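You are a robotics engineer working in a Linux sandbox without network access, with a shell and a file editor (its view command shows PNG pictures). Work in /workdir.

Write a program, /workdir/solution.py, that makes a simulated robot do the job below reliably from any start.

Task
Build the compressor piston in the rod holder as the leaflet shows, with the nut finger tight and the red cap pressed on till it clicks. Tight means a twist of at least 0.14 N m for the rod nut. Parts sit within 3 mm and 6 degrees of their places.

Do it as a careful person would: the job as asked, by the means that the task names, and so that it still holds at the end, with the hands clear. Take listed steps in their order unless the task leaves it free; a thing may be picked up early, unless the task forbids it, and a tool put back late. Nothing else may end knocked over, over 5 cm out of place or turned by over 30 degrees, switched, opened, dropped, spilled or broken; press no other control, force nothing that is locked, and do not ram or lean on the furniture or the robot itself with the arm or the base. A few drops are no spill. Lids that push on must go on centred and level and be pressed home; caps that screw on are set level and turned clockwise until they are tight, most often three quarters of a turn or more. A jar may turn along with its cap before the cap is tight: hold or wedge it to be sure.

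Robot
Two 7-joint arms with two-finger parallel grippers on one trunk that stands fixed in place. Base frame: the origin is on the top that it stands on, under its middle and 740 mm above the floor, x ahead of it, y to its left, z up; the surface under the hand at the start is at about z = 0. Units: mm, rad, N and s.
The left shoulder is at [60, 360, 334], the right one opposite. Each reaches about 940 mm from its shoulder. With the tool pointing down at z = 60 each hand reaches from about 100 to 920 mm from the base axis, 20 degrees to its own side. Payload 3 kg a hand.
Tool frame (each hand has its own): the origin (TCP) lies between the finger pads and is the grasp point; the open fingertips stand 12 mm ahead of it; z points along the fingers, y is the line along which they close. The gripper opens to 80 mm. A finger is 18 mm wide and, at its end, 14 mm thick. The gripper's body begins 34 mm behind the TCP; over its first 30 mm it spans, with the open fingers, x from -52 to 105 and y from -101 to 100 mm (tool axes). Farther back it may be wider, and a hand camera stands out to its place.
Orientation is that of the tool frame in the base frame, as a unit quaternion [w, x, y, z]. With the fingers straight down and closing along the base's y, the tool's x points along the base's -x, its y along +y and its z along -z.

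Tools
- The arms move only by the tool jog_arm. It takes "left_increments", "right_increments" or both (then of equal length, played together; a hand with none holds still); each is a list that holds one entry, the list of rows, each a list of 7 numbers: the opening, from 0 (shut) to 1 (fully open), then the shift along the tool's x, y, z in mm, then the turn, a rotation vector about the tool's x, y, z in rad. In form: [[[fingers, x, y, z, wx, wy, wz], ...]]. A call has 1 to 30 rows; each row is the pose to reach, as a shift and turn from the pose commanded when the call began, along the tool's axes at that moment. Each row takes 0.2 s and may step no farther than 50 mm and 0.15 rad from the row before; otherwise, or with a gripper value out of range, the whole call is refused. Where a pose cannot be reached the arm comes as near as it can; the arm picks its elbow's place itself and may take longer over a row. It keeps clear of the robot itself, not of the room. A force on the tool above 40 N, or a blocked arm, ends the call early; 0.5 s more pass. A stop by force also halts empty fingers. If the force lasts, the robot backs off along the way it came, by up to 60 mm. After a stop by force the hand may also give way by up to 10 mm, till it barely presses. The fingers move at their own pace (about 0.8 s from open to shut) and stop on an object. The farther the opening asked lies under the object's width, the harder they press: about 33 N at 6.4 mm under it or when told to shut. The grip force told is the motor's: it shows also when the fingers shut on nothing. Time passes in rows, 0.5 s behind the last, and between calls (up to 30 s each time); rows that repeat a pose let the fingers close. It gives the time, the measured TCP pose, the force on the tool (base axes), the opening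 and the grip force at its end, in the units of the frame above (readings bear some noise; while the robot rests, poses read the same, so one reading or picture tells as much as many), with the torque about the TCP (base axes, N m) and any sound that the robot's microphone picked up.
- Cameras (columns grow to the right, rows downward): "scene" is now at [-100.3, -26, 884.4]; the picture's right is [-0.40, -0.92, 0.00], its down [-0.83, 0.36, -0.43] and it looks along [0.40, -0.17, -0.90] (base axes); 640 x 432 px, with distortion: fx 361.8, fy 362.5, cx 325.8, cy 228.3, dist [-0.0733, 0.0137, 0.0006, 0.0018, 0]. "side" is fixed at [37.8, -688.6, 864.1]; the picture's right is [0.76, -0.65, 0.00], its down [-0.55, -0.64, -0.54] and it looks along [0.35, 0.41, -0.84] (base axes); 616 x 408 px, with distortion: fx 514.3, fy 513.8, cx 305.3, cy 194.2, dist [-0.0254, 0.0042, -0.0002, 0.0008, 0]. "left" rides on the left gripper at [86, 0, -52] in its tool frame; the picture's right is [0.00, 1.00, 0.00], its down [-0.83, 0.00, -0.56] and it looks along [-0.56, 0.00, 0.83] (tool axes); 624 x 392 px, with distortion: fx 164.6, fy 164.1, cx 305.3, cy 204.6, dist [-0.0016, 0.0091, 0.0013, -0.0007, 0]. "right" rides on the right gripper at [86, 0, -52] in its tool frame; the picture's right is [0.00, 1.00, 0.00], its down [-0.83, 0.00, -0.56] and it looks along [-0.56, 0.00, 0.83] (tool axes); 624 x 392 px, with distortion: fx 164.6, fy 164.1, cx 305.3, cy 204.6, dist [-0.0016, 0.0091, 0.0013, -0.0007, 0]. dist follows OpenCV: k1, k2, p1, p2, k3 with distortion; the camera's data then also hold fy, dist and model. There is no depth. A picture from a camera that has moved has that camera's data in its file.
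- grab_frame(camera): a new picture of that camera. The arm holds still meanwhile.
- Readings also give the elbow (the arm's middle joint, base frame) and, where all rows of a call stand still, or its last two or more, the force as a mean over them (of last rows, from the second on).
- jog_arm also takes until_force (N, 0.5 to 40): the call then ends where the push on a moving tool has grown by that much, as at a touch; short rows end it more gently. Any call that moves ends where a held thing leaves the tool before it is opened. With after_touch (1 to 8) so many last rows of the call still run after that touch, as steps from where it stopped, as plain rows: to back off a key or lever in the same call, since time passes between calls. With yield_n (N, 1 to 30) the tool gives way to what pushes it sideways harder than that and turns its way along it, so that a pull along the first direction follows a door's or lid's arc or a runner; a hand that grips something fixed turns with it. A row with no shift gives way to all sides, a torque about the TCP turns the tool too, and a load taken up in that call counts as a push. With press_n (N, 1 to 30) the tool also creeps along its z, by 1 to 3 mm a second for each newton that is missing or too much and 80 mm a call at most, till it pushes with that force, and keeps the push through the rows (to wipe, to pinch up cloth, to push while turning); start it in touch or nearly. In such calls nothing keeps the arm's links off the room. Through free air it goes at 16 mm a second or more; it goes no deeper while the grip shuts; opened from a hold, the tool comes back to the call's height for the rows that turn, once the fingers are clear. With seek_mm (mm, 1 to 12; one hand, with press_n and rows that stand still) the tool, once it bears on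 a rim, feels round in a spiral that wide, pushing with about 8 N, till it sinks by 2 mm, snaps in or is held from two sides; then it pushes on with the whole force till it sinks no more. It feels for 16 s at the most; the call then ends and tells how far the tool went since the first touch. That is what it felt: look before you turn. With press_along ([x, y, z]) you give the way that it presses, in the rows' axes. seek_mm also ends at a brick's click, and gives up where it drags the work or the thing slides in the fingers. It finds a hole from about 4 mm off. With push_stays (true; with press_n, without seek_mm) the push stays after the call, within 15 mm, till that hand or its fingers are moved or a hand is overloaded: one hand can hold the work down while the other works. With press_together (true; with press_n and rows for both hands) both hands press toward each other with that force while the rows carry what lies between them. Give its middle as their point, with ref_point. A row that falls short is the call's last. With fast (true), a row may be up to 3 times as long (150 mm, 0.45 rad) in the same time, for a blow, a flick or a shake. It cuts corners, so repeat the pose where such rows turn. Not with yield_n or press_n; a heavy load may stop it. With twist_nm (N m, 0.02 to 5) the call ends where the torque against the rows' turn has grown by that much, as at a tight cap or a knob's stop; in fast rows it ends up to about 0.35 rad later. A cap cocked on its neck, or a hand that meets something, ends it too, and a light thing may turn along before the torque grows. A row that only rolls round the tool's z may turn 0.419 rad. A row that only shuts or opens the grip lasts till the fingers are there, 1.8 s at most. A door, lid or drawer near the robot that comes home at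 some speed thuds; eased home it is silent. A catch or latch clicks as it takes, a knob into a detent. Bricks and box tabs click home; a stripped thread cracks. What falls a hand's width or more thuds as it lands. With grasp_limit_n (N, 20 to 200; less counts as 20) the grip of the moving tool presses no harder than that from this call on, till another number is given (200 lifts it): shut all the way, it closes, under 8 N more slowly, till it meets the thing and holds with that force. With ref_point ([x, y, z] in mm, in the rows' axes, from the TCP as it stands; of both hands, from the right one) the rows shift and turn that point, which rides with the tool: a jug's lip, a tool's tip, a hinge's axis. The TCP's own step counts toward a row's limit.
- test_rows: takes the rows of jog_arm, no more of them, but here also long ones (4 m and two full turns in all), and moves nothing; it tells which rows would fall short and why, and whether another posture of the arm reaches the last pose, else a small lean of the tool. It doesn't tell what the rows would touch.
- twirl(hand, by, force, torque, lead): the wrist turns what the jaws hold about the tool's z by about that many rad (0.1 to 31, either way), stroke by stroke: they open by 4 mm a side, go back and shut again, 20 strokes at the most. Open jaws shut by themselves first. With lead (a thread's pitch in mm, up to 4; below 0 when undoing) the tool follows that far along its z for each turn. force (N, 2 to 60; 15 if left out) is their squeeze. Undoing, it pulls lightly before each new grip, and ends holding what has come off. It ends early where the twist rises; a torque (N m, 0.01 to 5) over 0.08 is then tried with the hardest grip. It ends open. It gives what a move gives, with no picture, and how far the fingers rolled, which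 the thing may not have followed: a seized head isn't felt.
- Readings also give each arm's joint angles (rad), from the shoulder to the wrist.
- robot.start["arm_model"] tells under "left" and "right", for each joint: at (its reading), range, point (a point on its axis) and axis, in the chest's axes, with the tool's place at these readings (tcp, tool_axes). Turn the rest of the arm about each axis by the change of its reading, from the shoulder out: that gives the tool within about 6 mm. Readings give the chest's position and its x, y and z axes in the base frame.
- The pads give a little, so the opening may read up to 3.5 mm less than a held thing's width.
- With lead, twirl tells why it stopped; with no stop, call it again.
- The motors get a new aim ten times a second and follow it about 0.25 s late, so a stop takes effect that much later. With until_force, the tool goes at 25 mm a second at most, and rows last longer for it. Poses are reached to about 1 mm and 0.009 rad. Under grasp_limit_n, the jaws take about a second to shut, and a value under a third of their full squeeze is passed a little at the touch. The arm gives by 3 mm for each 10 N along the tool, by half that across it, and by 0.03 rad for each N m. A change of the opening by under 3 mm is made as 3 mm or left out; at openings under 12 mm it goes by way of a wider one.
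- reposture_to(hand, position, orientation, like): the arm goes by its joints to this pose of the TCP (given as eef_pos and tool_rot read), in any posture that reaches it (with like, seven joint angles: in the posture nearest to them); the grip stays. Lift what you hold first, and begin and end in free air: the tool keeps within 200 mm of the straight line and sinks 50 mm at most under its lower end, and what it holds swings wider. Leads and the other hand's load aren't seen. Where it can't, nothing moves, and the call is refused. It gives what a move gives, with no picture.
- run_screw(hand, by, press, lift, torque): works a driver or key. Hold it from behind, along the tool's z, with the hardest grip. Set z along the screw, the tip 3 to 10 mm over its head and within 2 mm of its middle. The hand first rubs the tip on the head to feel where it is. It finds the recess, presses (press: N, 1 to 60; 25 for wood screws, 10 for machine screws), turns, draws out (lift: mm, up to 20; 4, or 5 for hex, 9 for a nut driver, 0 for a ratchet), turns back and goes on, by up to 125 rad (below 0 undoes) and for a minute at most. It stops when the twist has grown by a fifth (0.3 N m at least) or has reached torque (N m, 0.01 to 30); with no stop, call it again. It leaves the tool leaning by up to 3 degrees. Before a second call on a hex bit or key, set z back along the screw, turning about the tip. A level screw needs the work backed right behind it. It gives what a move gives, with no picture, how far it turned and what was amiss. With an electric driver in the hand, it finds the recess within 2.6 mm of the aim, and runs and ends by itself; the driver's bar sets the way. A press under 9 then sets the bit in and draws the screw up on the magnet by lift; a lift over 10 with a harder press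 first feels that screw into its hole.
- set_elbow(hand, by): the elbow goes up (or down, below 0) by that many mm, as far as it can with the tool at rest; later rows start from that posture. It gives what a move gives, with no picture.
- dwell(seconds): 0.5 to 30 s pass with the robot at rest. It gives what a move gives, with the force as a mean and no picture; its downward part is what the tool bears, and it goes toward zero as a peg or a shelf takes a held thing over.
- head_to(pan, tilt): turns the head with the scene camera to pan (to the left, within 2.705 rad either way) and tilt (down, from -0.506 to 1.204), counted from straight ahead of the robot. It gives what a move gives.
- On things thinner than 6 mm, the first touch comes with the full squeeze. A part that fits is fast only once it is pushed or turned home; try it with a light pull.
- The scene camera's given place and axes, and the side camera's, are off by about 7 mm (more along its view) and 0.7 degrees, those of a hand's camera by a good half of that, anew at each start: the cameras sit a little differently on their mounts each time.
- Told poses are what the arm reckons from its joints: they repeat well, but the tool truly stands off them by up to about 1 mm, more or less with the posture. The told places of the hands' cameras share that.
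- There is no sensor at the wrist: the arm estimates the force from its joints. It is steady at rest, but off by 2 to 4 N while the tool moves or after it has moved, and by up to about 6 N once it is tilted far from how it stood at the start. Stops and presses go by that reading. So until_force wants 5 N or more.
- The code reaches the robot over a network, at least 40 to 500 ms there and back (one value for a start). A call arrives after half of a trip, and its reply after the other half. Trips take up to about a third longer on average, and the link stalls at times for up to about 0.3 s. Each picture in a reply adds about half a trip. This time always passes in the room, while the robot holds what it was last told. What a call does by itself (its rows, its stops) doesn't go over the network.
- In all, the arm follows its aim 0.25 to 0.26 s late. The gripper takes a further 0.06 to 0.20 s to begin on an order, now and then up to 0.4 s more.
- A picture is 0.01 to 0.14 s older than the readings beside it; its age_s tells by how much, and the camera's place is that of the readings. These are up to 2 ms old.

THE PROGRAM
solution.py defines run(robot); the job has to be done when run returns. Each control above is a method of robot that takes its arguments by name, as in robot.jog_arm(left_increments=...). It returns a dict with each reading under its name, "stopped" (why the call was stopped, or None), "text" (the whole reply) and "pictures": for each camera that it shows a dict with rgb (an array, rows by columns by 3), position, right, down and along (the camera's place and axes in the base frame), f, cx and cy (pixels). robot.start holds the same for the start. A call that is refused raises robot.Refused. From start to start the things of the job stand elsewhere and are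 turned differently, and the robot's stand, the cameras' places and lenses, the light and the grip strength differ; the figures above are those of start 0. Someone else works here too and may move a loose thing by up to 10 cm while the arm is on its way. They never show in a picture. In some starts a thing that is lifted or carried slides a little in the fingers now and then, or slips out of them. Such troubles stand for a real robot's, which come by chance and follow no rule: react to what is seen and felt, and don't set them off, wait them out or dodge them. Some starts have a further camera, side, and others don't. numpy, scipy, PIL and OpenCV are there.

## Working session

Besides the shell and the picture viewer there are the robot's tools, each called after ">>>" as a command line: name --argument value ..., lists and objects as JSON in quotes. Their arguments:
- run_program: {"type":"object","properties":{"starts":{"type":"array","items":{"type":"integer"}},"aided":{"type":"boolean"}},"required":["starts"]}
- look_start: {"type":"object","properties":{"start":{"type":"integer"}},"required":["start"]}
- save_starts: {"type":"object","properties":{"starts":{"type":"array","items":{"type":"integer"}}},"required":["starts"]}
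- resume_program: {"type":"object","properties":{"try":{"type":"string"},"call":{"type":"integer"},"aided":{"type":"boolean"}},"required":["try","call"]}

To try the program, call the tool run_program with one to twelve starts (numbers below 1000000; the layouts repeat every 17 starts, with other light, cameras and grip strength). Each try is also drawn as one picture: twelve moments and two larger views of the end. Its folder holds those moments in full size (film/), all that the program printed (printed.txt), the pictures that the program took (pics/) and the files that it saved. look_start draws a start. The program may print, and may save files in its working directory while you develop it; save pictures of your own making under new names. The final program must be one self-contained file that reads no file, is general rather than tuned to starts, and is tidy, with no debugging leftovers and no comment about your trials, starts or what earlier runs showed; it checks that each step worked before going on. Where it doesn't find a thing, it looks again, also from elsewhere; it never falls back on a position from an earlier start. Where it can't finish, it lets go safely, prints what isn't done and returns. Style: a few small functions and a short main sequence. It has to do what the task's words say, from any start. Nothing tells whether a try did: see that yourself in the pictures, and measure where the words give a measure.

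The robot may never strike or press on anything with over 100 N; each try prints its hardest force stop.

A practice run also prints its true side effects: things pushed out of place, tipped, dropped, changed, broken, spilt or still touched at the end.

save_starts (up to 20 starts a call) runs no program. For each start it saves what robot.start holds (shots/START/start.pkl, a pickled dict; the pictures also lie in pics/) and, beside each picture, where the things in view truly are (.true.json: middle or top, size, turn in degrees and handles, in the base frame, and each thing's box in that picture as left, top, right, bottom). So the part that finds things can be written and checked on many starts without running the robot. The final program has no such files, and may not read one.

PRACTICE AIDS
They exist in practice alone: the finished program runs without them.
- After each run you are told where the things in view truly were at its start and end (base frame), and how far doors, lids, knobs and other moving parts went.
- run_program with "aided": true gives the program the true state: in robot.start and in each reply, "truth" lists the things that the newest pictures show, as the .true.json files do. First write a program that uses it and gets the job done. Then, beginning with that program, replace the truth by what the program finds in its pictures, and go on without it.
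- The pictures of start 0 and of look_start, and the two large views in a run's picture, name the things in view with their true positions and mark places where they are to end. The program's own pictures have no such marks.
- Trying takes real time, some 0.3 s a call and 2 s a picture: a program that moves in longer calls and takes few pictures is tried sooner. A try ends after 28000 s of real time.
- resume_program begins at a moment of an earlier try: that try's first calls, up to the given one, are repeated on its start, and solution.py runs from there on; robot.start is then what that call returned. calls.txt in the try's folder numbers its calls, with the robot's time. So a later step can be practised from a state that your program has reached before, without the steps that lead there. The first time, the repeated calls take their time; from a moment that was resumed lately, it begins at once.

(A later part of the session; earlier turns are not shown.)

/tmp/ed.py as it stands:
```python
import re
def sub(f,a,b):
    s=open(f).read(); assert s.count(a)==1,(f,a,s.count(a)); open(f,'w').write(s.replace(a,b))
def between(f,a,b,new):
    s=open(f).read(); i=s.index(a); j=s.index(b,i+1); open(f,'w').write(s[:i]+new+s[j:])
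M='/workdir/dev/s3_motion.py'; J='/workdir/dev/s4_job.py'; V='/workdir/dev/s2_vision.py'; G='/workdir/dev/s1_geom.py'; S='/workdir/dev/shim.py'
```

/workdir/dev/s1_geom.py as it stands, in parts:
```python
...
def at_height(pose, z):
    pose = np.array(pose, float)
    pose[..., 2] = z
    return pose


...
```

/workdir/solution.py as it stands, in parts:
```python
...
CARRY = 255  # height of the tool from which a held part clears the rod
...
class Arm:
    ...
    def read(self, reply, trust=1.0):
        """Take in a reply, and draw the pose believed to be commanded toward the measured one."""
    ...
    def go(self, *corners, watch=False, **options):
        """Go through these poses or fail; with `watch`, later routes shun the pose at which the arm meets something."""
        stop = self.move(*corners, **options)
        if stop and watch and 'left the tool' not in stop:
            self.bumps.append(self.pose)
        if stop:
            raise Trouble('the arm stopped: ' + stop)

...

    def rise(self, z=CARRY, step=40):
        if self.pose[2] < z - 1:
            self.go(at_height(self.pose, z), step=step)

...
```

```bash
cd /workdir; sed -n 1,320p dev/s4_job.py
```

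```text
# ---------------------------------------------------------------- the bench

# Parts in the leaflet's order: kind, and the foot's place along the holder and its height once it is seated.
Member = namedtuple('Member', 'kind x z')
STEPS = [Member(*step) for step in (
    ('rod', 0, 10), ('bottom plate', 0, 80), ('rider band', 0, 88), ('ring carrier', 0, 100), ('scraper ring', 0, 105),
    ('ring carrier', 0, 113.5), ('sealing ring', 0, 118.5), ('ring carrier', 0, 127), ('sealing ring', 0, 132),
    ('band carrier', 0, 140), ('rider band', 0, 145), ('dowel pin', -17, 145), ('dowel pin', 17, 145),
    ('top plate', 0, 157), ('washer', 0, 167), ('nut', 0, 171), ('cap', 0, 186))]
IN_RACK = [Member('rod', 0, 10), Member('dowel pin', 50, 10), Member('dowel pin', 80, 10), Member('washer', 112, 18)]
RINGS = ('rider band', 'scraper ring', 'sealing ring')
ROUNDS = {'rider band': (23, 28), 'scraper ring': (22, 28), 'sealing ring': (22, 28), 'nut': (5, 10), 'cap': (0, 9)}
EYE = (86, 0, -52)  # the camera in the tool frame
YAWS = np.radians(np.arange(-180, 180, 15))
Part = namedtuple('Part', 'kind where slot', defaults=(None,))


def blocks_of(shape, where):
    return [Block(*placed(np.array([p.x, 0, p.top]), where), *(
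        (0, where[3], p.length / 2, p.width / 2) if p.sides == 4 else (p.length / 2,))) for p in shape if p.solid]


def lowest_of(part):
    return part.where[2] - resting(part.kind, part.where, *part.where[3:])[2]


def seat_of(member, where):
    """Where a member is, in an assembly that stands at `where`."""
    return np.r_[placed(np.array([member.x, 0, member.z]), where), where[3:]]


class Bench:
    """What is known of the table: the fixtures, the loose parts and the parts already built in."""

    def __init__(self, arms, middle):
        self.near, self.far = arms  # the arm on the holder's side, and the one that helps where that cannot reach
        self.arm, self.middle, self.surveys = self.far, middle, 0
        self.fixed = [WALL, Block(580, 0, 270, 0, 0, 140, 2000)]  # till the leaflet is found, all the room it may take
        self.loose, self.built, self.visited = [], [], []
        self.stack = self.rack = self.leaflet = self.first_plan = None

    def stack_blocks(self):
        return blocks_of(assembly(self.built[:11] + self.built[13:]), self.stack)

    def blocks(self, stack=True):
        loose = [block for part in self.loose for block in blocks_of(SHAPES[part.kind], part.where)]
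        return self.fixed + loose + self.stack_blocks() * stack

    def work_with(self, arm):
        if arm is not self.arm:
            self.arm.park(self.blocks())
            arm.read(self.arm.reply)
            self.arm = arm
            if arm.holder is not None:
                self.stack = np.r_[arm.holder[:3], self.stack[3:]]

    def view(self, place, offset, z, yaw, lean):
        """A picture from a height and an offset beside a place, with about this yaw."""
        poses = [[pose_at(place[:2] + turn(2, a)[:2, :2] @ offset, z, a, lean, EYE)] for a in YAWS]
        self.arm.approach(poses, self.blocks(), 2 * wrap(YAWS - yaw) ** 2)
        return self.arm.look()

    def overview(self):
        """Pictures of the whole table, from other places each time."""
        x, y = ((340, 0), (300, 70), (380, -70))[self.surveys % 3]
        self.surveys += 1
        self.work_with(self.near)
        self.arm.opening = 0
        return [self.view((x, self.middle + y + side * 210), (0, 0), 430, 0, 0.35) for side in (1, 0, -1)]

    def calibrate(self, holder, pictures):
        """Learn from the empty holder how the working arm's camera sits on its mount, and where the holder is."""
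        views = ((-30, 0), 170, 0, 0.72), ((30, 60), 260, -1.5, 0.72), ((-30, -40), 170, 1.5, 0.72), ((-130, 0), 160, 0, 0)
        pictures = pictures + [self.view(holder, *view) for view in views]
        found = fit(pictures, SHAPES['holder'], holder, [10, 10, 0, 0.05, 0], 14, np.repeat([4, 0.01], 3))
        note('holder', found.where, found.share); note('mount', self.arm.mount * [1, 1, 1, 1e3, 1e3, 1e3])
        self.stack = self.arm.holder = found.where

    def survey(self):
        """Find holder, leaflet, rack and parts, and calibrate both hands."""
        for _ in range(3):
            pictures = self.overview()
            plan = Plan(pictures, self.middle)
            scores, (holder, rack, leaflet) = zip(
                plan.oblong('holder', 110, 60, np.arange(-np.pi, 0, 0.08)),
                plan.oblong('cream', 164, 63, np.arange(-np.pi, 0, 0.08)),
                plan.oblong('cream', 420, 30, np.arange(-2.1, -1, 0.03), open_behind=True))
            note('fixtures', np.array(scores, float), holder, rack, leaflet)
            if min(scores) > 0.4:
                break
        else:
            raise Trouble('holder, rack and leaflet were not all found')
        self.leaflet = placed(np.array([(x, y, z) for x in (-228, 228) for y, z in ((-12, 0), (85, 280), (205, 0))]), leaflet)
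        self.fixed = [WALL, Block(*placed(np.array([0, 85, 270]), leaflet), 0, leaflet[3], 215, 105, 0.46)]
        self.fixed += blocks_of(SHAPES['holder'], holder)
        ends = [np.r_[rack[:2] - 52 * heading(yaw), 0, yaw, 0] for yaw in (rack[3], rack[3] + np.pi)]
        self.loose = [Part('rod', seat_of(IN_RACK[0], end)) for end in ends]
        self.calibrate(holder, pictures)
        fits = [fit(pictures, SHAPES['rack'] + assembly(IN_RACK), end, [10, 10, 0, 0.05, 0], 5) for end in ends]
        note('rack', *[x for f in fits for x in f])
        self.rack = max(fits, key=lambda f: f.score).where
        self.fixed += blocks_of(SHAPES['rack'], self.rack)
        self.loose = [Part(slot.kind, seat_of(slot, self.rack), slot) for slot in IN_RACK]
        self.first_plan = self.list_parts(pictures)
        self.work_with(self.far)
        self.calibrate(self.stack, [self.view(self.stack, (0, side * 150), 430, 0, 0.35) for side in (-1, 1)])

    def list_parts(self, pictures):
        """List anew the parts that lie flat on the table, and give the plan that shows them."""
        self.loose = [part for part in self.loose if part.slot]
        tall = [corners_of(block) for block in self.blocks()[2:] if block.top > 30]
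        plan, wanted = Plan(pictures, self.middle, [self.leaflet, *tall]), [step.kind for step in STEPS[len(self.built):]]
        self.loose += [Part(kind, np.r_[place, 0, 0, 0]) for kind, size in ROUNDS.items() for place in plan.rounds(kind, *size)]
        faces = sorted((plate_face(pictures, place) for place in plan.rounds('grey', 9, 25)), key=lambda f: f[1])
        plain, holed = [w for holes, _, w in faces if not holes], [w for holes, _, w in faces[::-1] if holes]
        for places, first, rest in ((plain, 'bottom plate', 'ring carrier'), (holed, 'band carrier', 'top plate')):
            self.loose += [Part(first if first in wanted and not k else rest, where) for k, where in enumerate(places)]
        for p in self.loose: note('  loose', *p[:2])
        return plan

    def free_places(self):
        """Some places with room round them, apart from each other and handy for both arms; the best first."""
        places = np.array([(x, self.middle + y, 0) for x in range(220, 421, 20) for y in range(-380, 381, 20)])
        blocks = self.blocks() + [Block(*self.stack[:2], 1, 80)] + [base._replace(radius=220) for base in BASES]
        found = []
        for _ in range(4):
            found.append(places[np.argmax(np.minimum(room_at(places, blocks), 60) - np.abs(places[:, 1]) / 20)])
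            blocks.append(Block(*found[-1][:2], 1, 5))
        return found

    def ways_to_push(self, part, height, blocks):
        """Routes on which a fingertip comes down behind a part or in its hole and shifts it, and their drawbacks."""
        middle = np.r_[placed(np.array([0, 0, height_of(part.kind) / 2]), part.where)[:2], lowest_of(part) + 2]
        stances = np.array([pose_at((0, 0), 0, yaw, lean, (-9 * np.sign(lean), finger, 12))
                            for yaw, lean, finger in product(YAWS, (0, -0.4, 0.3, 0.6, 0.9), (-47, 47))])
        goal, routes, drawbacks = self.free_places()[0], [], []
        for angle, side, length in product(YAWS[::2], (0, -7, 7), (70, 45)):
            along = abs(np.sin(part.where[4]) * np.cos(part.where[3] - angle))
            depth = along * height_of(part.kind) + np.sqrt(1 - along ** 2) * SHAPES[part.kind][0].length
            start = 10 if part.kind in RINGS else -min(depth, 54) / 2 - 12
            track = [(start + share * length, side, up) for share, up in ((0, height), (0, 0), (0.5, 0), (1, 0))]
            routes.append(stances[:, None] + np.pad(placed(np.array(track), np.r_[middle, angle, 0]), ((0, 0), (0, 2))))
            passed = middle + np.outer((10, 20, 40, 60, 90), np.r_[heading(angle), 0])
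            drawbacks.append(gap(passed[3], goal) / 50 - np.sqrt(room_at(passed, blocks)).sum() / 5 + abs(side) / 7 - length / 25)
        return np.concatenate(routes), np.repeat(drawbacks, len(stances))

    def push_out(self, part):
        """Push a part that cannot be gripped where it lies into the open; the hand goes slowly where it may brush things."""
        height = ROD_TOP + 5 if gap(part.where, self.stack) < 80 else 45
        blocks = [block._replace(radius=block.radius - 3.5 * (block.top < height)) for block in self.blocks()]
        routes, drawbacks = self.ways_to_push(part, height, blocks + BASES)
        for arm in (self.near, self.far):
            self.work_with(arm)
            arm.opening = 80
            with suppress(NoWay):
                above, behind, _, end = arm.approach(routes, blocks, drawbacks)
                if arm.touch_down(behind, 10, 0.5) > 4:
                    arm.bumps.append(arm.pose)
                else:
                    arm.move(at_height(end, arm.pose[2] + 0.5), step=6, until_force=12)
                note('  push', arm.side, behind, end, arm.pose)
                arm.move(*at_height([arm.pose, behind], arm.pose[2] + 15), above, step=10)
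                return

    def reluctance(self, part):
        """Parts near the holder are taken first; those by the arm's base come last."""
        return gap(part.where, self.stack) + 1000 * (gap(part.where, SHOULDERS[self.near.side]) < 200)

    def inspect(self, kind, place):
        """Look at a place from three sides; gives the part of this kind that is there, if any."""
        height, away = 130 + size_of(kind), bearing(self.stack, place)
        for arm in (self.near, self.far):
            self.work_with(arm)
            pictures = []
            for angle in away + np.array([1.1, -1.1, 0, 2.1, -2.1, np.pi]):
                if len(pictures) < 3:
                    with suppress(NoWay):
                        pictures.append(self.view(place + 0.45 * height * heading(angle), (0, 0), height, arm.pose[3], 0.35))
            if len(pictures) > 1:
                found = locate_stray(pictures, kind, place)
                note('  inspect', kind, place, *found)
                return Part(kind, found.where) if found.share > 0.42 else None
        return None

    def search(self, kind):
        """Look for a part where the table has changed, where such parts lie and in the rack; at fresh places first."""
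        plan = self.list_parts(self.overview())
        changes = [Part(kind, place) for place in plan.changes(self.first_plan, kind) if place[0] > 100]
        slots = [Part(kind, seat_of(slot, self.rack), slot) for slot in IN_RACK if slot.kind == kind]
        guesses = [part for part in changes[:4] + self.loose + slots if part.kind == kind]
        note('  search', kind, np.array([g.where[:2] for g in guesses]), len(changes))
        unlikely = self.visited + 3 * [part.where for part in self.loose if part.kind != kind]
        for guess in sorted(guesses, key=lambda part: sum(gap(part.where, place) < 10 for place in unlikely)):
            self.visited += [guess.where] * (3 if guess.slot else 1)
            part = guess if guess.slot else self.inspect(kind, guess.where[:2])
            if part:
                return next((slot for slot in slots if gap(slot.where, part.where) < 4 and not part.where[4]), part)
        raise Trouble('it is nowhere to be seen')

    def claim(self, kind, afresh):
        """Strike a part of this kind off the list; it is searched for if the list has none or is in doubt."""
        listed = [part for part in self.loose if part.kind == kind and not afresh]
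        part = min(listed, key=self.reluctance) if listed else self.search(kind)
        self.loose = [other for other in self.loose if gap(other.where, part.where) > 15]
        return part


# ---------------------------------------------------------------- the job

# How a part is taken: the tool's leans, the point of the tool that comes onto the part's axis, that point's height
# over the part's foot, the fingers' opening before and their opening with the part between them.
Hold = namedtuple('Hold', 'leans point height opening width')
STEEP, GENTLE, CORNER = (0.72, 0.82, 0.9), (0.45, 0.65, 0.85), (-8, 0, 11)
MAKESHIFT = (0, 0.25, 0.5, 0.8, -0.25, -0.45)  # leans for a part that is only to be moved or set upright
HOLDS = {
    'rod': Hold((0,), (0, 0, 0), 156, 44, 11.5),
    'bottom plate': Hold(STEEP[:1], CORNER, 13, 66, 45.1),
    'ring carrier': Hold(STEEP, CORNER, 8, 66, 40.8),
    'band carrier': Hold(STEEP, CORNER, 10, 66, 45.1),
    'top plate': Hold(STEEP[:2], CORNER, 3.5, 70, 53),
    'rider band': Hold(STEEP[:2], CORNER, 4, 72, 55),
    'scraper ring': Hold(STEEP[:2], CORNER, 3, 72, 55),
    'sealing ring': Hold(STEEP[:2], CORNER, 3, 72, 55),
    'dowel pin': Hold((0, -0.25), (-3.5, 0, 9), 16.5, 20, 4.9),
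    'washer': Hold(GENTLE, (-7, 0, 11), 2.6, 40, 22.5),
    'nut': Hold(GENTLE, (-6, 0, 11), 4.5, 36, 19.7),
    'cap': Hold(GENTLE, (-6, 0, 11), 5, 36, 18.1),
}
LYING = {'rod': Hold((1.6, 1.4, 1.25), (0, 0, 4), 100, 44, 11.5), 'dowel pin': Hold((1.57,), (-12, 0, 9.5), 10.6, 20, 4.9)}
KEYED = ('rod', 'band carrier', 'top plate')  # these go in two ways round only
SOLID = ('rod', 'dowel pin', 'cap')  # all others have the rod through them
ROD_TOP = 195
RIMS = {'rod': 44, 'dowel pin': 157}  # heights of the holes that these go into
SAFE_UNDER = {'rod': 25, 'dowel pin': 5.5}  # height over its seat under which a part may be let go
AHEAD = 0.025  # the dowelled plates are set this far round, since tightening the nut drags them back
THREAD_START = 182  # height of the nut's foot before it is turned
ABOVE = 225  # height of the tool from which the empty fingers clear the rod
SHIFTS = [(*(r * heading(k * 2 * np.pi / n)), 0) for r, n in ((0, 1), (1.8, 6), (3.4, 12)) for k in range(n)]
TWISTS = [(0, 0, sign * angle) for angle in np.arange(1, 9) * 0.05 for sign in (1, -1)]
# A part in the hand: its foot in the tool frame, its yaw less the tool's, and the lean at which it is level.
Held = namedtuple('Held', 'foot yaw lean')


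def slant_of(part, yaw, lean):
    """The lean at which a part would be level, once it is taken with this yaw and lean."""
    pitch = np.arctan2(np.sin(part.where[4]) * np.cos(part.where[3] - yaw), np.cos(part.where[4]))
    return wrap(lean - pitch - 0.8, 2 * np.pi if part.kind in ONE_WAY_UP else np.pi) + 0.8


def makeshift(part):
    """A hold for a part that cannot be taken in a way that suits its seat."""
    if not part.where[4]:
        return HOLDS[part.kind]._replace(leans=MAKESHIFT)
    base = SHAPES[part.kind][0]
    depth, height = min(base.length / 2, 7), LYING[part.kind].height if part.kind in LYING else base.top / 2
    return Hold(MAKESHIFT, (depth - 9, 0, 12 - depth), height, base.length + 20, None)


def over_table(pose):
    """The same pose, raised if need be so that the fingertips clear the table."""
    return at_height(pose, max(pose[2], 1 + 12 * np.cos(pose[4]) + 9 * abs(np.sin(pose[4]))))


class Errand:
    """One part's way from the table to its seat."""

    def __init__(self, bench, step):
        self.bench, self.step, self.kind, self.hold = bench, step, step.kind, HOLDS[step.kind]
        self.held = None  # how the part sits in the fingers
        self.high = None  # how far over its seat it rests, if it is on the stack
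        self.claimed = self.offered = self.tight = False  # struck off the list, brought over its seat, screwed home

    @property
    def arm(self):
        return self.bench.arm

    @property
    def found_lying(self):
        return self.hold is LYING.get(self.kind)

    def seat(self):
        """Only a pin's seat is taken from where the stack was last seen; all other parts are centred on the holder."""
        return seat_of(self.step, self.bench.stack if self.step.x else self.arm.holder)

    def yaws_at_stack(self, sideways=False):
        """Only a pin is so near the rod that the hand has to come from one side."""
        if self.kind != 'dowel pin':
            return YAWS
        inward = self.bench.stack[3] + np.pi * (self.step.x > 0)
        return inward + (np.pi + np.linspace(-0.8, 0.8, 7) if sideways else np.array([0, -0.25, 0.25]))

    def spot(self, part, span, tolerance):
        """Measure a level part, or the rack that it stands in, from where the camera is."""
        bench = self.bench
        if part.where[4]:
            return part
        if part.slot:
            found = fit([self.arm.look()], SHAPES['rack'] + assembly([part.slot]), bench.rack, [3, 3, 0, 0.03, 0], 4)
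            bench.rack = found.where
            found = found._replace(where=seat_of(part.slot, bench.rack))
        else:
            found = locate([self.arm.look()], self.kind, part.where, span)
        note('  spot', self.kind, found.where, found.share, gap(found.where, part.where))
        if found.share < 0.25 or gap(found.where, part.where) > tolerance:
            raise Trouble('it is not where it was')
        return part._replace(where=found.where)

    def way_down(self, part, yaw, lean):
        hold = self.hold
        middle = placed(np.array([0, 0, hold.height]), part.where)
        point = np.multiply(hold.point, [min(lean / 0.45, 1) if hold.leans is MAKESHIFT else 1, 1, 1])
        grasp = over_table(pose_at(middle, middle[2], yaw, lean, point))
        return [at_height(grasp, grasp[2] + 42 if self.high is None else ABOVE), grasp]

    def options(self, part, yaws):
        """The ways to take a part, best first: an arm, a hold, and rows of yaw, lean and drawback."""
        near, far = self.bench.near, self.bench.far
        hold = LYING.get(self.kind) if part.where[4] else HOLDS[self.kind]
        if hold:
            low_on_rod = 10 < self.step.z < 100  # there the camera would meet the rod at steeper slants
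```

```bash
cd /workdir; sed -n 321,620p dev/s4_job.py
```

```text
            slants = hold.leans[:1] if low_on_rod else hold.leans
            yaws = part.where[3] + np.array([0, np.pi]) if part.where[4] else yaws
            off_flats = np.abs(wrap(yaws - part.where[3] - np.pi / 2, np.pi / 3)) * (self.kind == 'nut')
            ways = [(yaw, slant - slant_of(part, yaw, 0), k / 2 + 5 * off) for yaw, off in zip(yaws, off_flats)
                    for k, slant in enumerate(slants)]
            ways = [way for way in ways if -0.47 < way[1] < 0.92]
            yield from ((arm, hold, ways) for arm in (near, far) if ways and (arm is near or self.kind != 'rod'))
        if not part.slot and self.high is None:
            skews = np.abs(np.sin(YAWS) * np.sin(part.where[4]))
            ways = [(yaw, lean, abs(lean) + 3 * skew + 4 * max(abs(slant_of(part, yaw, lean) - 0.2), 0.65))
                    for yaw, skew in zip(part.where[3] + YAWS, skews) for lean in MAKESHIFT if skew < 0.55]
            yield from ((arm, makeshift(part), ways) for arm in (far, near))

    def reach_for(self, part, yaws):
        """Bring a hand over the part in the best way that is open, and give its yaw and lean."""
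        for arm, self.hold, ways in self.options(part, yaws):
            self.bench.work_with(arm)
            arm.opening, drawbacks = self.hold.opening, np.array(ways)[:, 2]
            with suppress(NoWay):
                routes = [self.way_down(part, yaw, lean) for yaw, lean, _ in ways]
                return arm.approach(routes, self.bench.blocks(stack=self.high is None), drawbacks)[0, 3:]
        if not part.slot and self.high is None:
            self.bench.push_out(part)
        raise Trouble('neither hand could take it where it lay')

    def pick(self):
        """Take the part up; if it is level, look at it again on the way down."""
        if self.high is None:
            afresh, self.claimed = self.claimed, True
            part, yaws = self.bench.claim(self.kind, afresh), YAWS
        else:
            part, yaws = Part(self.kind, self.seat() + [0, 0, self.high, 0, 0]), self.yaws_at_stack()
        yaw, lean = self.reach_for(part, yaws)
        part = self.spot(part, 10, 14)
        if self.kind == 'nut' and abs(wrap(yaw - part.where[3] - np.pi / 2, np.pi / 3)) > 0.15:
            yaw, lean = self.reach_for(part, yaws)
        arm, (over, grasp) = self.arm, self.way_down(part, yaw, lean)
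        note('  grasp', arm.side, self.hold, np.array([yaw, lean, slant_of(part, yaw, lean)]))
        arm.go(over)
        if arm.touch_down(grasp, 3, 0.5, 10) > 3:
            arm.bumps.append(arm.pose)
            raise Trouble('the hand met something on its way down')
        part = self.spot(part, 3, 5)
        over, grasp = self.way_down(part, yaw, lean)
        arm.go(at_height(grasp, max(grasp[2], arm.pose[2])))
        arm.grip(0)
        note('  width', arm.width)
        self.check_grip()
        slant, middle = slant_of(part, yaw, lean), placed(np.array([0, 0, self.hold.height]), part.where)
        foot = (middle - grasp[:3]) @ attitude(yaw, lean) + attitude(0, slant).T @ [0, 0, -self.hold.height]
        self.held, self.high = Held(foot * [1, 0, 1], part.where[3] - yaw, slant), None
        if self.kind in LYING and self.hold.width is None:
            self.held = Held(np.zeros(3), self.held.yaw, lean)
        arm.go(over, step=10)

    def has_grip(self):
        return abs(self.arm.width - self.hold.width) < 2 if self.hold.width else 3 < self.arm.width < self.hold.opening - 12

    def check_grip(self):
        if not self.has_grip():
            raise Trouble('it is not between the fingers')

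    def move_aside(self):
        """Put the part on a free place: as nearly upright as the hand can turn it, a lying rod with its top to the near arm."""
        arm, bench, held = self.arm, self.bench, self.held
        flip = held.lean > 2.4 and self.kind != 'cap'
        stances = (56, 1.5, 0) if flip else (0, np.clip(held.lean, -0.45, 0.85), 0), (0, arm.pose[4], 10)
        routes, drawbacks = [], []
        for (rank, place), yaw, (z, lean, drawback) in product(enumerate(bench.free_places()), YAWS, stances):
            down = over_table(pose_at(place, z, yaw, lean, held.foot))
            askew = wrap(yaw + held.yaw - bearing(place, SHOULDERS[bench.near.side])) * (self.kind == 'rod')
            routes.append([at_height(down, down[2] + 45), down])
            drawbacks.append(drawback + rank / 3 + 2 * askew ** 2)
        _, down = arm.approach(routes, bench.blocks(), drawbacks)
        note('  aside', arm.side, down, held.lean)
        arm.touch_down(down, 12, 2)
        arm.rise(arm.pose[2] + 1.5)
        if self.hold.width and abs(down[4] - held.lean) < 0.1:
            self.leave_as(Part(self.kind, np.r_[(down[:3] + attitude(*down[3:]) @ held.foot)[:2], 0, down[3] + held.yaw, 0]))
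        self.let_go()

    def leave_as(self, part):
        self.bench.loose.append(part)
        self.claimed = False

    def stow(self):
        """Stand the rod back in the rack, where it can be taken by its top."""
        seat, held = seat_of(IN_RACK[0], self.bench.rack), self.held
        routes = [[pose_at(seat, z, yaw, held.lean, held.foot) for z in (70, 47, 18)] for yaw in YAWS]
        _, over, inside = self.arm.approach(routes, self.bench.blocks())
        self.arm.go(over, step=15)
        shifts = [(along, across) for across in (0, 2.5, -2.5) for along in (0, 3, -3, 6, -6, 9, -9)]
        if self.feel_in([inside + np.r_[turn(2, inside[3])[:2, :2] @ shift, 0, 0, 0] for shift in shifts]) > 5.5:
            raise Trouble('it does not go back into the rack')
        self.leave_as(Part('rod', seat, IN_RACK[0]))
        self.let_go()

    def gauge(self):
        """Feel on the holder's top how far the rod hangs out of the fingers."""
        arm = self.arm
        slide = arm.touch_down(at_height(arm.pose, RIMS['rod'] + self.held.foot[2]), 7, 7)
        note('  gauge', slide)
        self.held = self.held._replace(foot=self.held.foot + [0, 0, max(slide, -1)])
        arm.rise(arm.pose[2] + 20)

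    def aim(self):
        """See how the part now sits in the fingers or, for a pin, where its hole is."""
        arm, bench, picture, lean = self.arm, self.bench, self.arm.look(), self.arm.pose[4]
        self.check_grip()
        if self.kind == 'dowel pin':
            hole = [disc(RIMS[self.kind], RIMS[self.kind], 6.8, self.step.x)]
            found = fit([picture], hole, np.r_[arm.holder[:3], bench.stack[3:]], [1, 1, 0, 0.3, 0], 10)
            note('  goal', found.where - arm.holder, found.share)
            bench.stack = found.where
            return
        guess = np.r_[attitude(0, lean) @ self.held.foot, self.held.yaw, 0]
        spread = [2, 0.5, 3, 0.1 * (self.kind in SYMMETRY), 0]
        found = fit([picture.seen_from(np.r_[arm.position, arm.pose[3:]])], SHAPES[self.kind], guess, spread, 4)
        note('  held', found.where - guess, found.share)
        if found.share > 0.25:
            foot = np.r_[found.where[:2], min(guess[2], found.where[2] + 2)]
            self.held = Held(attitude(0, lean).T @ foot, found.where[3], self.held.lean)

    def way_to_seat(self, yaw):
        """The poses well over the rim that the part has to pass, just over that rim, and on the seat."""
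        goal, rim = self.seat(), RIMS.get(self.kind, ROD_TOP)
        heights = 85 if self.kind == 'rod' else ROD_TOP + 20, rim + 7, THREAD_START if self.kind == 'nut' else goal[2]
        return [pose_at(goal, z, yaw, self.held.lean, self.held.foot) for z in heights]

    def feel_in(self, poses):
        """Lower the part onto each of these poses in turn, till it goes down into one; tell how high it stayed."""
        arm = self.arm
        arm.read(arm.reply)
        for pose in poses:
            high = arm.touch_down(pose, arm.pose[2] - pose[2], 6)
            note('  lower', pose - poses[0], arm.position - pose[:3], arm.reply['stopped'])
            self.check_grip()
            if high < 5.5:
                break
            arm.rise(arm.pose[2] + 3)
        return high

    def spin_in(self, yaw):
        """Turn the rod under a light push till its flats find the pocket; tell how high it stayed."""
        arm = self.arm
        roomy = np.sign(2 * arm.joints[6] - LOWEST[6] - HIGHEST[6]) * SIGNS[arm.side][6]
        for twist in roomy * np.arange(-0.15, np.pi, 0.15):
            seat = self.way_to_seat(yaw + twist)[-1]
            arm.move(*np.linspace(arm.pose, at_height(seat, arm.pose[2]), 6)[1:], press_n=6)
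            arm.read(arm.reply)
            note('  spin', twist, arm.position - seat[:3])
            if arm.position[2] < seat[2] + 28:
                break
        return self.feel_in([seat])

    def lower(self, yaw):
        """Lower the part till it bears; where it catches, lift it a little and try close by."""
        self.offered = True
        self.arm.go(*self.way_to_seat(yaw)[:2], step=15)
        tries = SHIFTS[:7] + TWISTS * (self.kind == 'top plate') + SHIFTS[7:] * (self.kind != 'rod')
        high = self.feel_in([self.way_to_seat(yaw + twist)[-1] + [x, y, 0, 0, 0] for x, y, twist in tries])
        if self.kind == 'rod' and high > SAFE_UNDER['rod']:
            high = self.spin_in(yaw)
        if high > SAFE_UNDER.get(self.kind, max(178 - self.step.z, 5.5)):
            raise Trouble('it does not go down onto its seat')

    def place(self):
        """Bring the part over its seat, put it down and let go."""
        arm, bench, keyed = self.arm, self.bench, self.kind in KEYED
        yaws = bench.stack[3] - self.held.yaw + np.array([0, np.pi]) if keyed else self.yaws_at_stack(self.found_lying)
        aside = 70 if self.found_lying else {'rod': 19, 'dowel pin': 35}.get(self.kind, 70)
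        routes = [[back_off(way[self.found_lying], aside), *way] for way in map(self.way_to_seat, yaws)]
        yaw = arm.approach(routes, bench.blocks(stack=False))[0, 3]
        if self.kind == 'rod':
            self.gauge()
        self.aim()
        if keyed:
            yaw += wrap(bench.stack[3] + AHEAD * (self.kind == 'band carrier') - self.held.yaw - yaw, np.pi)
        self.lower(yaw)
        if self.kind == 'cap':
            arm.move(arm.pose - [0, 0, 10, 0, 0], step=2, until_force=18)
        if self.kind == 'top plate':
            error = wrap(arm.holder[3] + AHEAD - self.held.yaw - arm.pose[3], np.pi)
            note('  align', error)
            arm.go(at_height(self.way_to_seat(arm.pose[3] + error)[-1], arm.pose[2]))
            bench.stack = arm.holder
        self.let_go()

    def let_go(self):
        self.held = None
        self.arm.grip(max(self.hold.opening, self.arm.opening))
        self.arm.leave()

    def tighten(self):
        """Take the nut from above and turn it down its thread till the twist rises."""
        arm, z = self.arm, THREAD_START if self.high is None else self.step.z + self.high
        arm.opening = self.hold.opening
        routes = [[pose_at(self.seat(), height, yaw) for height in (ABOVE, z + 15)] for yaw in YAWS]
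        arm.go(arm.approach(routes, self.bench.blocks(stack=False))[-1], step=6, until_force=10)
        for _ in range(3):
            angle = np.clip((arm.position[2] - self.step.z - 12.5) * 2 * np.pi / 1.75, 3, 20)
            arm.read(arm.robot.twirl(hand=arm.side, by=float(angle), lead=1.75, torque=0.25))
            note('  twirl', arm.position, arm.reply['stopped'])
            if arm.reply['stopped']:
                break
        self.tight = 'twist' in (arm.reply['stopped'] or '')
        self.let_go()

    def deliver(self):
        """Bring the part onto its seat or, if it lies awkwardly, to where it can be taken properly."""
        if self.kind != 'nut' or self.high is None:
            if not self.held:
                self.pick()
            if self.hold.leans is MAKESHIFT:
                return self.move_aside()
            if self.kind == 'rod' and self.found_lying:
                return self.stow()
            self.place()
        if self.kind == 'nut':
            self.tighten()

    def recover(self, trouble):
        """After a mishap, keep hold of the part only if it is still between the fingers and can be brought on."""
        if self.held:
            self.arm.grip(0)
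        if not self.held or not self.has_grip():
            self.let_go()
        elif isinstance(trouble, NoWay):
            self.move_aside()

    def is_seated(self):
        """Press on the part's top with the fingertips, and feel whether it is there and all the way down."""
        arm, hold, slanted = self.arm, HOLDS[self.kind], self.kind not in LYING
        if self.held or not self.offered:
            return False
        top, tip = self.step.z + height_of(self.kind), (-9 if slanted else hold.point[0], 0, 12)
        touches = [pose_at(self.seat(), top, yaw, 0.72 * slanted, tip) for yaw in self.yaws_at_stack()]
        arm.opening = 0 if self.kind in SOLID else max(hold.width - 6, 15)
        touch = arm.approach([[at_height(t, CARRY), t] for t in touches], self.bench.blocks(stack=False))[-1]
        high = arm.touch_down(touch, 6, 9, 25 if self.kind == 'cap' else 8)
        note('  pat', high, arm.reply['stopped'], arm.sounds)
        arm.leave()
        self.offered = high > -2.5
        self.high = high if self.offered else None
        return self.offered and high < 1.8 and (self.tight or self.kind != 'nut')


def build_in(bench, step):
    """Get one part onto its seat, going on from wherever a mishap leaves it."""
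    errand = Errand(bench, step)
    note('STEP', *step)
    for _ in range(20):
        try:
            if errand.is_seated():
                return bench.built.append(step)
            errand.deliver()
        except Trouble as trouble:
            print(f'{step.kind}: {trouble}')
            note('TROUBLE', trouble)
            with suppress(Trouble):
                errand.recover(trouble)
    if errand.held:
        errand.move_aside()
    raise Trouble(f'the {step.kind} could not be seated')


def find_holder(robot, arms):
    """The holder's rough place from the head's camera; if it does not show, with the arms aside and the head turned."""
    picture = robot.start['pictures']['scene']
    for pan in (0.4, -0.4, 0.0, None):
        score, where = Plan([Picture(picture, np.zeros(6))], 0).oblong('holder', 110, 60, np.radians([-120, -90, -60, 0]))
        if score > 0.4:
            return where
        if pan is None:
            raise Trouble('the rod holder is nowhere to be seen')
        for arm in arms:
            arm.park([WALL])
        robot.head_to(pan=pan, tilt=1.12)
        picture = robot.grab_frame(camera='scene')['pictures']['scene']


def run(robot):
    steps, arms = list(STEPS), [Arm(robot, 'right'), Arm(robot, 'left')]
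    try:
        middle = find_holder(robot, arms)[1]
        bench = Bench(arms if middle < 0 else arms[::-1], middle)
        bench.survey()
        while steps:
            build_in(bench, steps[0])
            steps.pop(0)
        bench.arm.rise(330)
        print('The piston is built' + ('.' if 'snap' in bench.arm.sounds else ', but the cap was not heard to click.'))
    except Trouble as trouble:
        print(f'Stopped: {trouble}. Not built in: {", ".join(step.kind for step in steps) or "nothing"}.')
```

```bash
cd /workdir; python - <<'E'
exec(open('/tmp/ed.py').read())
sub(M,"def rise(self, z=CARRY, step=40):\n        if self.pose[2] < z - 1:\n            self.go(at_height(self.pose, z), step=step)","def rise(self, z):\n        if self.pose[2] < z - 1:\n            self.go(at_height(self.pose, z))")
E
grep -n "rise(" dev/s*.py; mkdir -p dev/old/v43; cp dev/s[1-4]_*.py dev/old/v43/; dev/final; cat dev/s1_geom.py; awk 'length>125{print FILENAME": "FNR": "length}' solution.py
```

```text
dev/s3_motion.py:141:    def rise(self, z):
dev/s4_job.py:397:        arm.rise(arm.pose[2] + 1.5)
dev/s4_job.py:424:        arm.rise(arm.pose[2] + 20)
dev/s4_job.py:460:            arm.rise(arm.pose[2] + 3)
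dev/s4_job.py:611:        bench.arm.rise(330)
1336 lines; longest 130
"""Builds the compressor piston in its rod holder, with one arm and that arm's camera.

Lengths are mm and angles rad, in the base frame unless said otherwise. A pose is
(x, y, z, yaw, lean): the tool's place, and its wrist leaning by `lean` toward `yaw`.
Discs are held at a slant, so that the rod can pass through them and clear the hand.
"""
from collections import namedtuple
from contextlib import suppress
from copy import copy
from functools import reduce
from itertools import product

import cv2
import numpy as np
from scipy.optimize import differential_evolution, least_squares
from scipy.spatial.transform import Rotation


class Trouble(Exception):
    """A step could not be done."""


class NoWay(Trouble):
    """The arm cannot get there."""


# ---------------------------------------------------------------- geometry

def turn(axis, angle):
    """Rotation matrices about the x, y or z axis (0, 1, 2)."""
    angle = np.asarray(angle, float)
    i, j = (axis + 1) % 3, (axis + 2) % 3
    matrix = np.zeros(angle.shape + (3, 3))
    matrix[..., axis, axis] = 1
    matrix[..., i, i] = matrix[..., j, j] = np.cos(angle)
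    matrix[..., j, i], matrix[..., i, j] = np.sin(angle), -np.sin(angle)
    return matrix


def attitude(yaw, lean):
    return turn(2, yaw) @ turn(1, np.asarray(lean) + np.pi)


def wrap(angle, period=2 * np.pi):
    return (angle + period / 2) % period - period / 2


def heading(yaw):
    return np.array([np.cos(yaw), np.sin(yaw)])


def gap(one, other):
    """How far apart two places are, seen from above."""
    return np.linalg.norm(one[:2] - other[:2])


def bearing(one, other):
    """The yaw from one place toward another."""
    return np.angle((other[:2] - one[:2]) @ [1, 1j])


def pose_at(place, z, yaw, lean=0.0, point=(0, 0, 0)):
    """The pose that brings a point of the tool frame to a place and height."""
    return np.r_[np.r_[place[:2], z] - attitude(yaw, lean) @ point, yaw, lean]


def back_off(pose, distance):
    """A pose shifted toward the wrist, from which the camera sees past the fingers."""
    return pose + np.r_[distance * heading(pose[3]), 0, 0, 0]


def at_height(pose, z):
    pose = np.array(pose, float)
    pose[..., 2] = z
    return pose


# An obstacle is an upright prism on the table: a rectangle, grown by a radius. One long side may lean inward.
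Block = namedtuple('Block', 'x y top radius yaw half_length half_width lean', defaults=(0, 0, 0, 0, 0))


def distance_to(block, points):
    local = (points - [block.x, block.y, 0]) @ turn(2, block.yaw)
    beside = np.maximum(np.abs(local[..., :2]) - [block.half_length, block.half_width], 0)
    beside = np.maximum(np.linalg.norm(beside, axis=-1) - block.radius, 0)
    upright = np.hypot(beside, np.maximum(local[..., 2] - block.top, 0))
    if not block.lean:
        return upright
    return np.maximum(upright, local[..., 2] * np.sin(block.lean) - (local[..., 1] + block.half_width) * np.cos(block.lean))


def room_at(points, blocks):
    return reduce(np.minimum, (distance_to(block, points) for block in blocks))


def corners_of(block):
    ways = heading((np.arange(16) + 0.5) * np.pi / 8).T
    rim = (np.sign(ways) * [block.half_length, block.half_width] + block.radius * ways) @ turn(2, block.yaw)[:2, :2].T
    return np.array([(block.x + x, block.y + y, z) for x, y in rim for z in (0, block.top)])


solution.py: 343: 129
solution.py: 349: 130
solution.py: 419: 128
solution.py: 442: 129
solution.py: 447: 126
solution.py: 834: 126
solution.py: 853: 128
solution.py: 883: 130
solution.py: 1117: 128
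python3.13: No module named pyflakes
```

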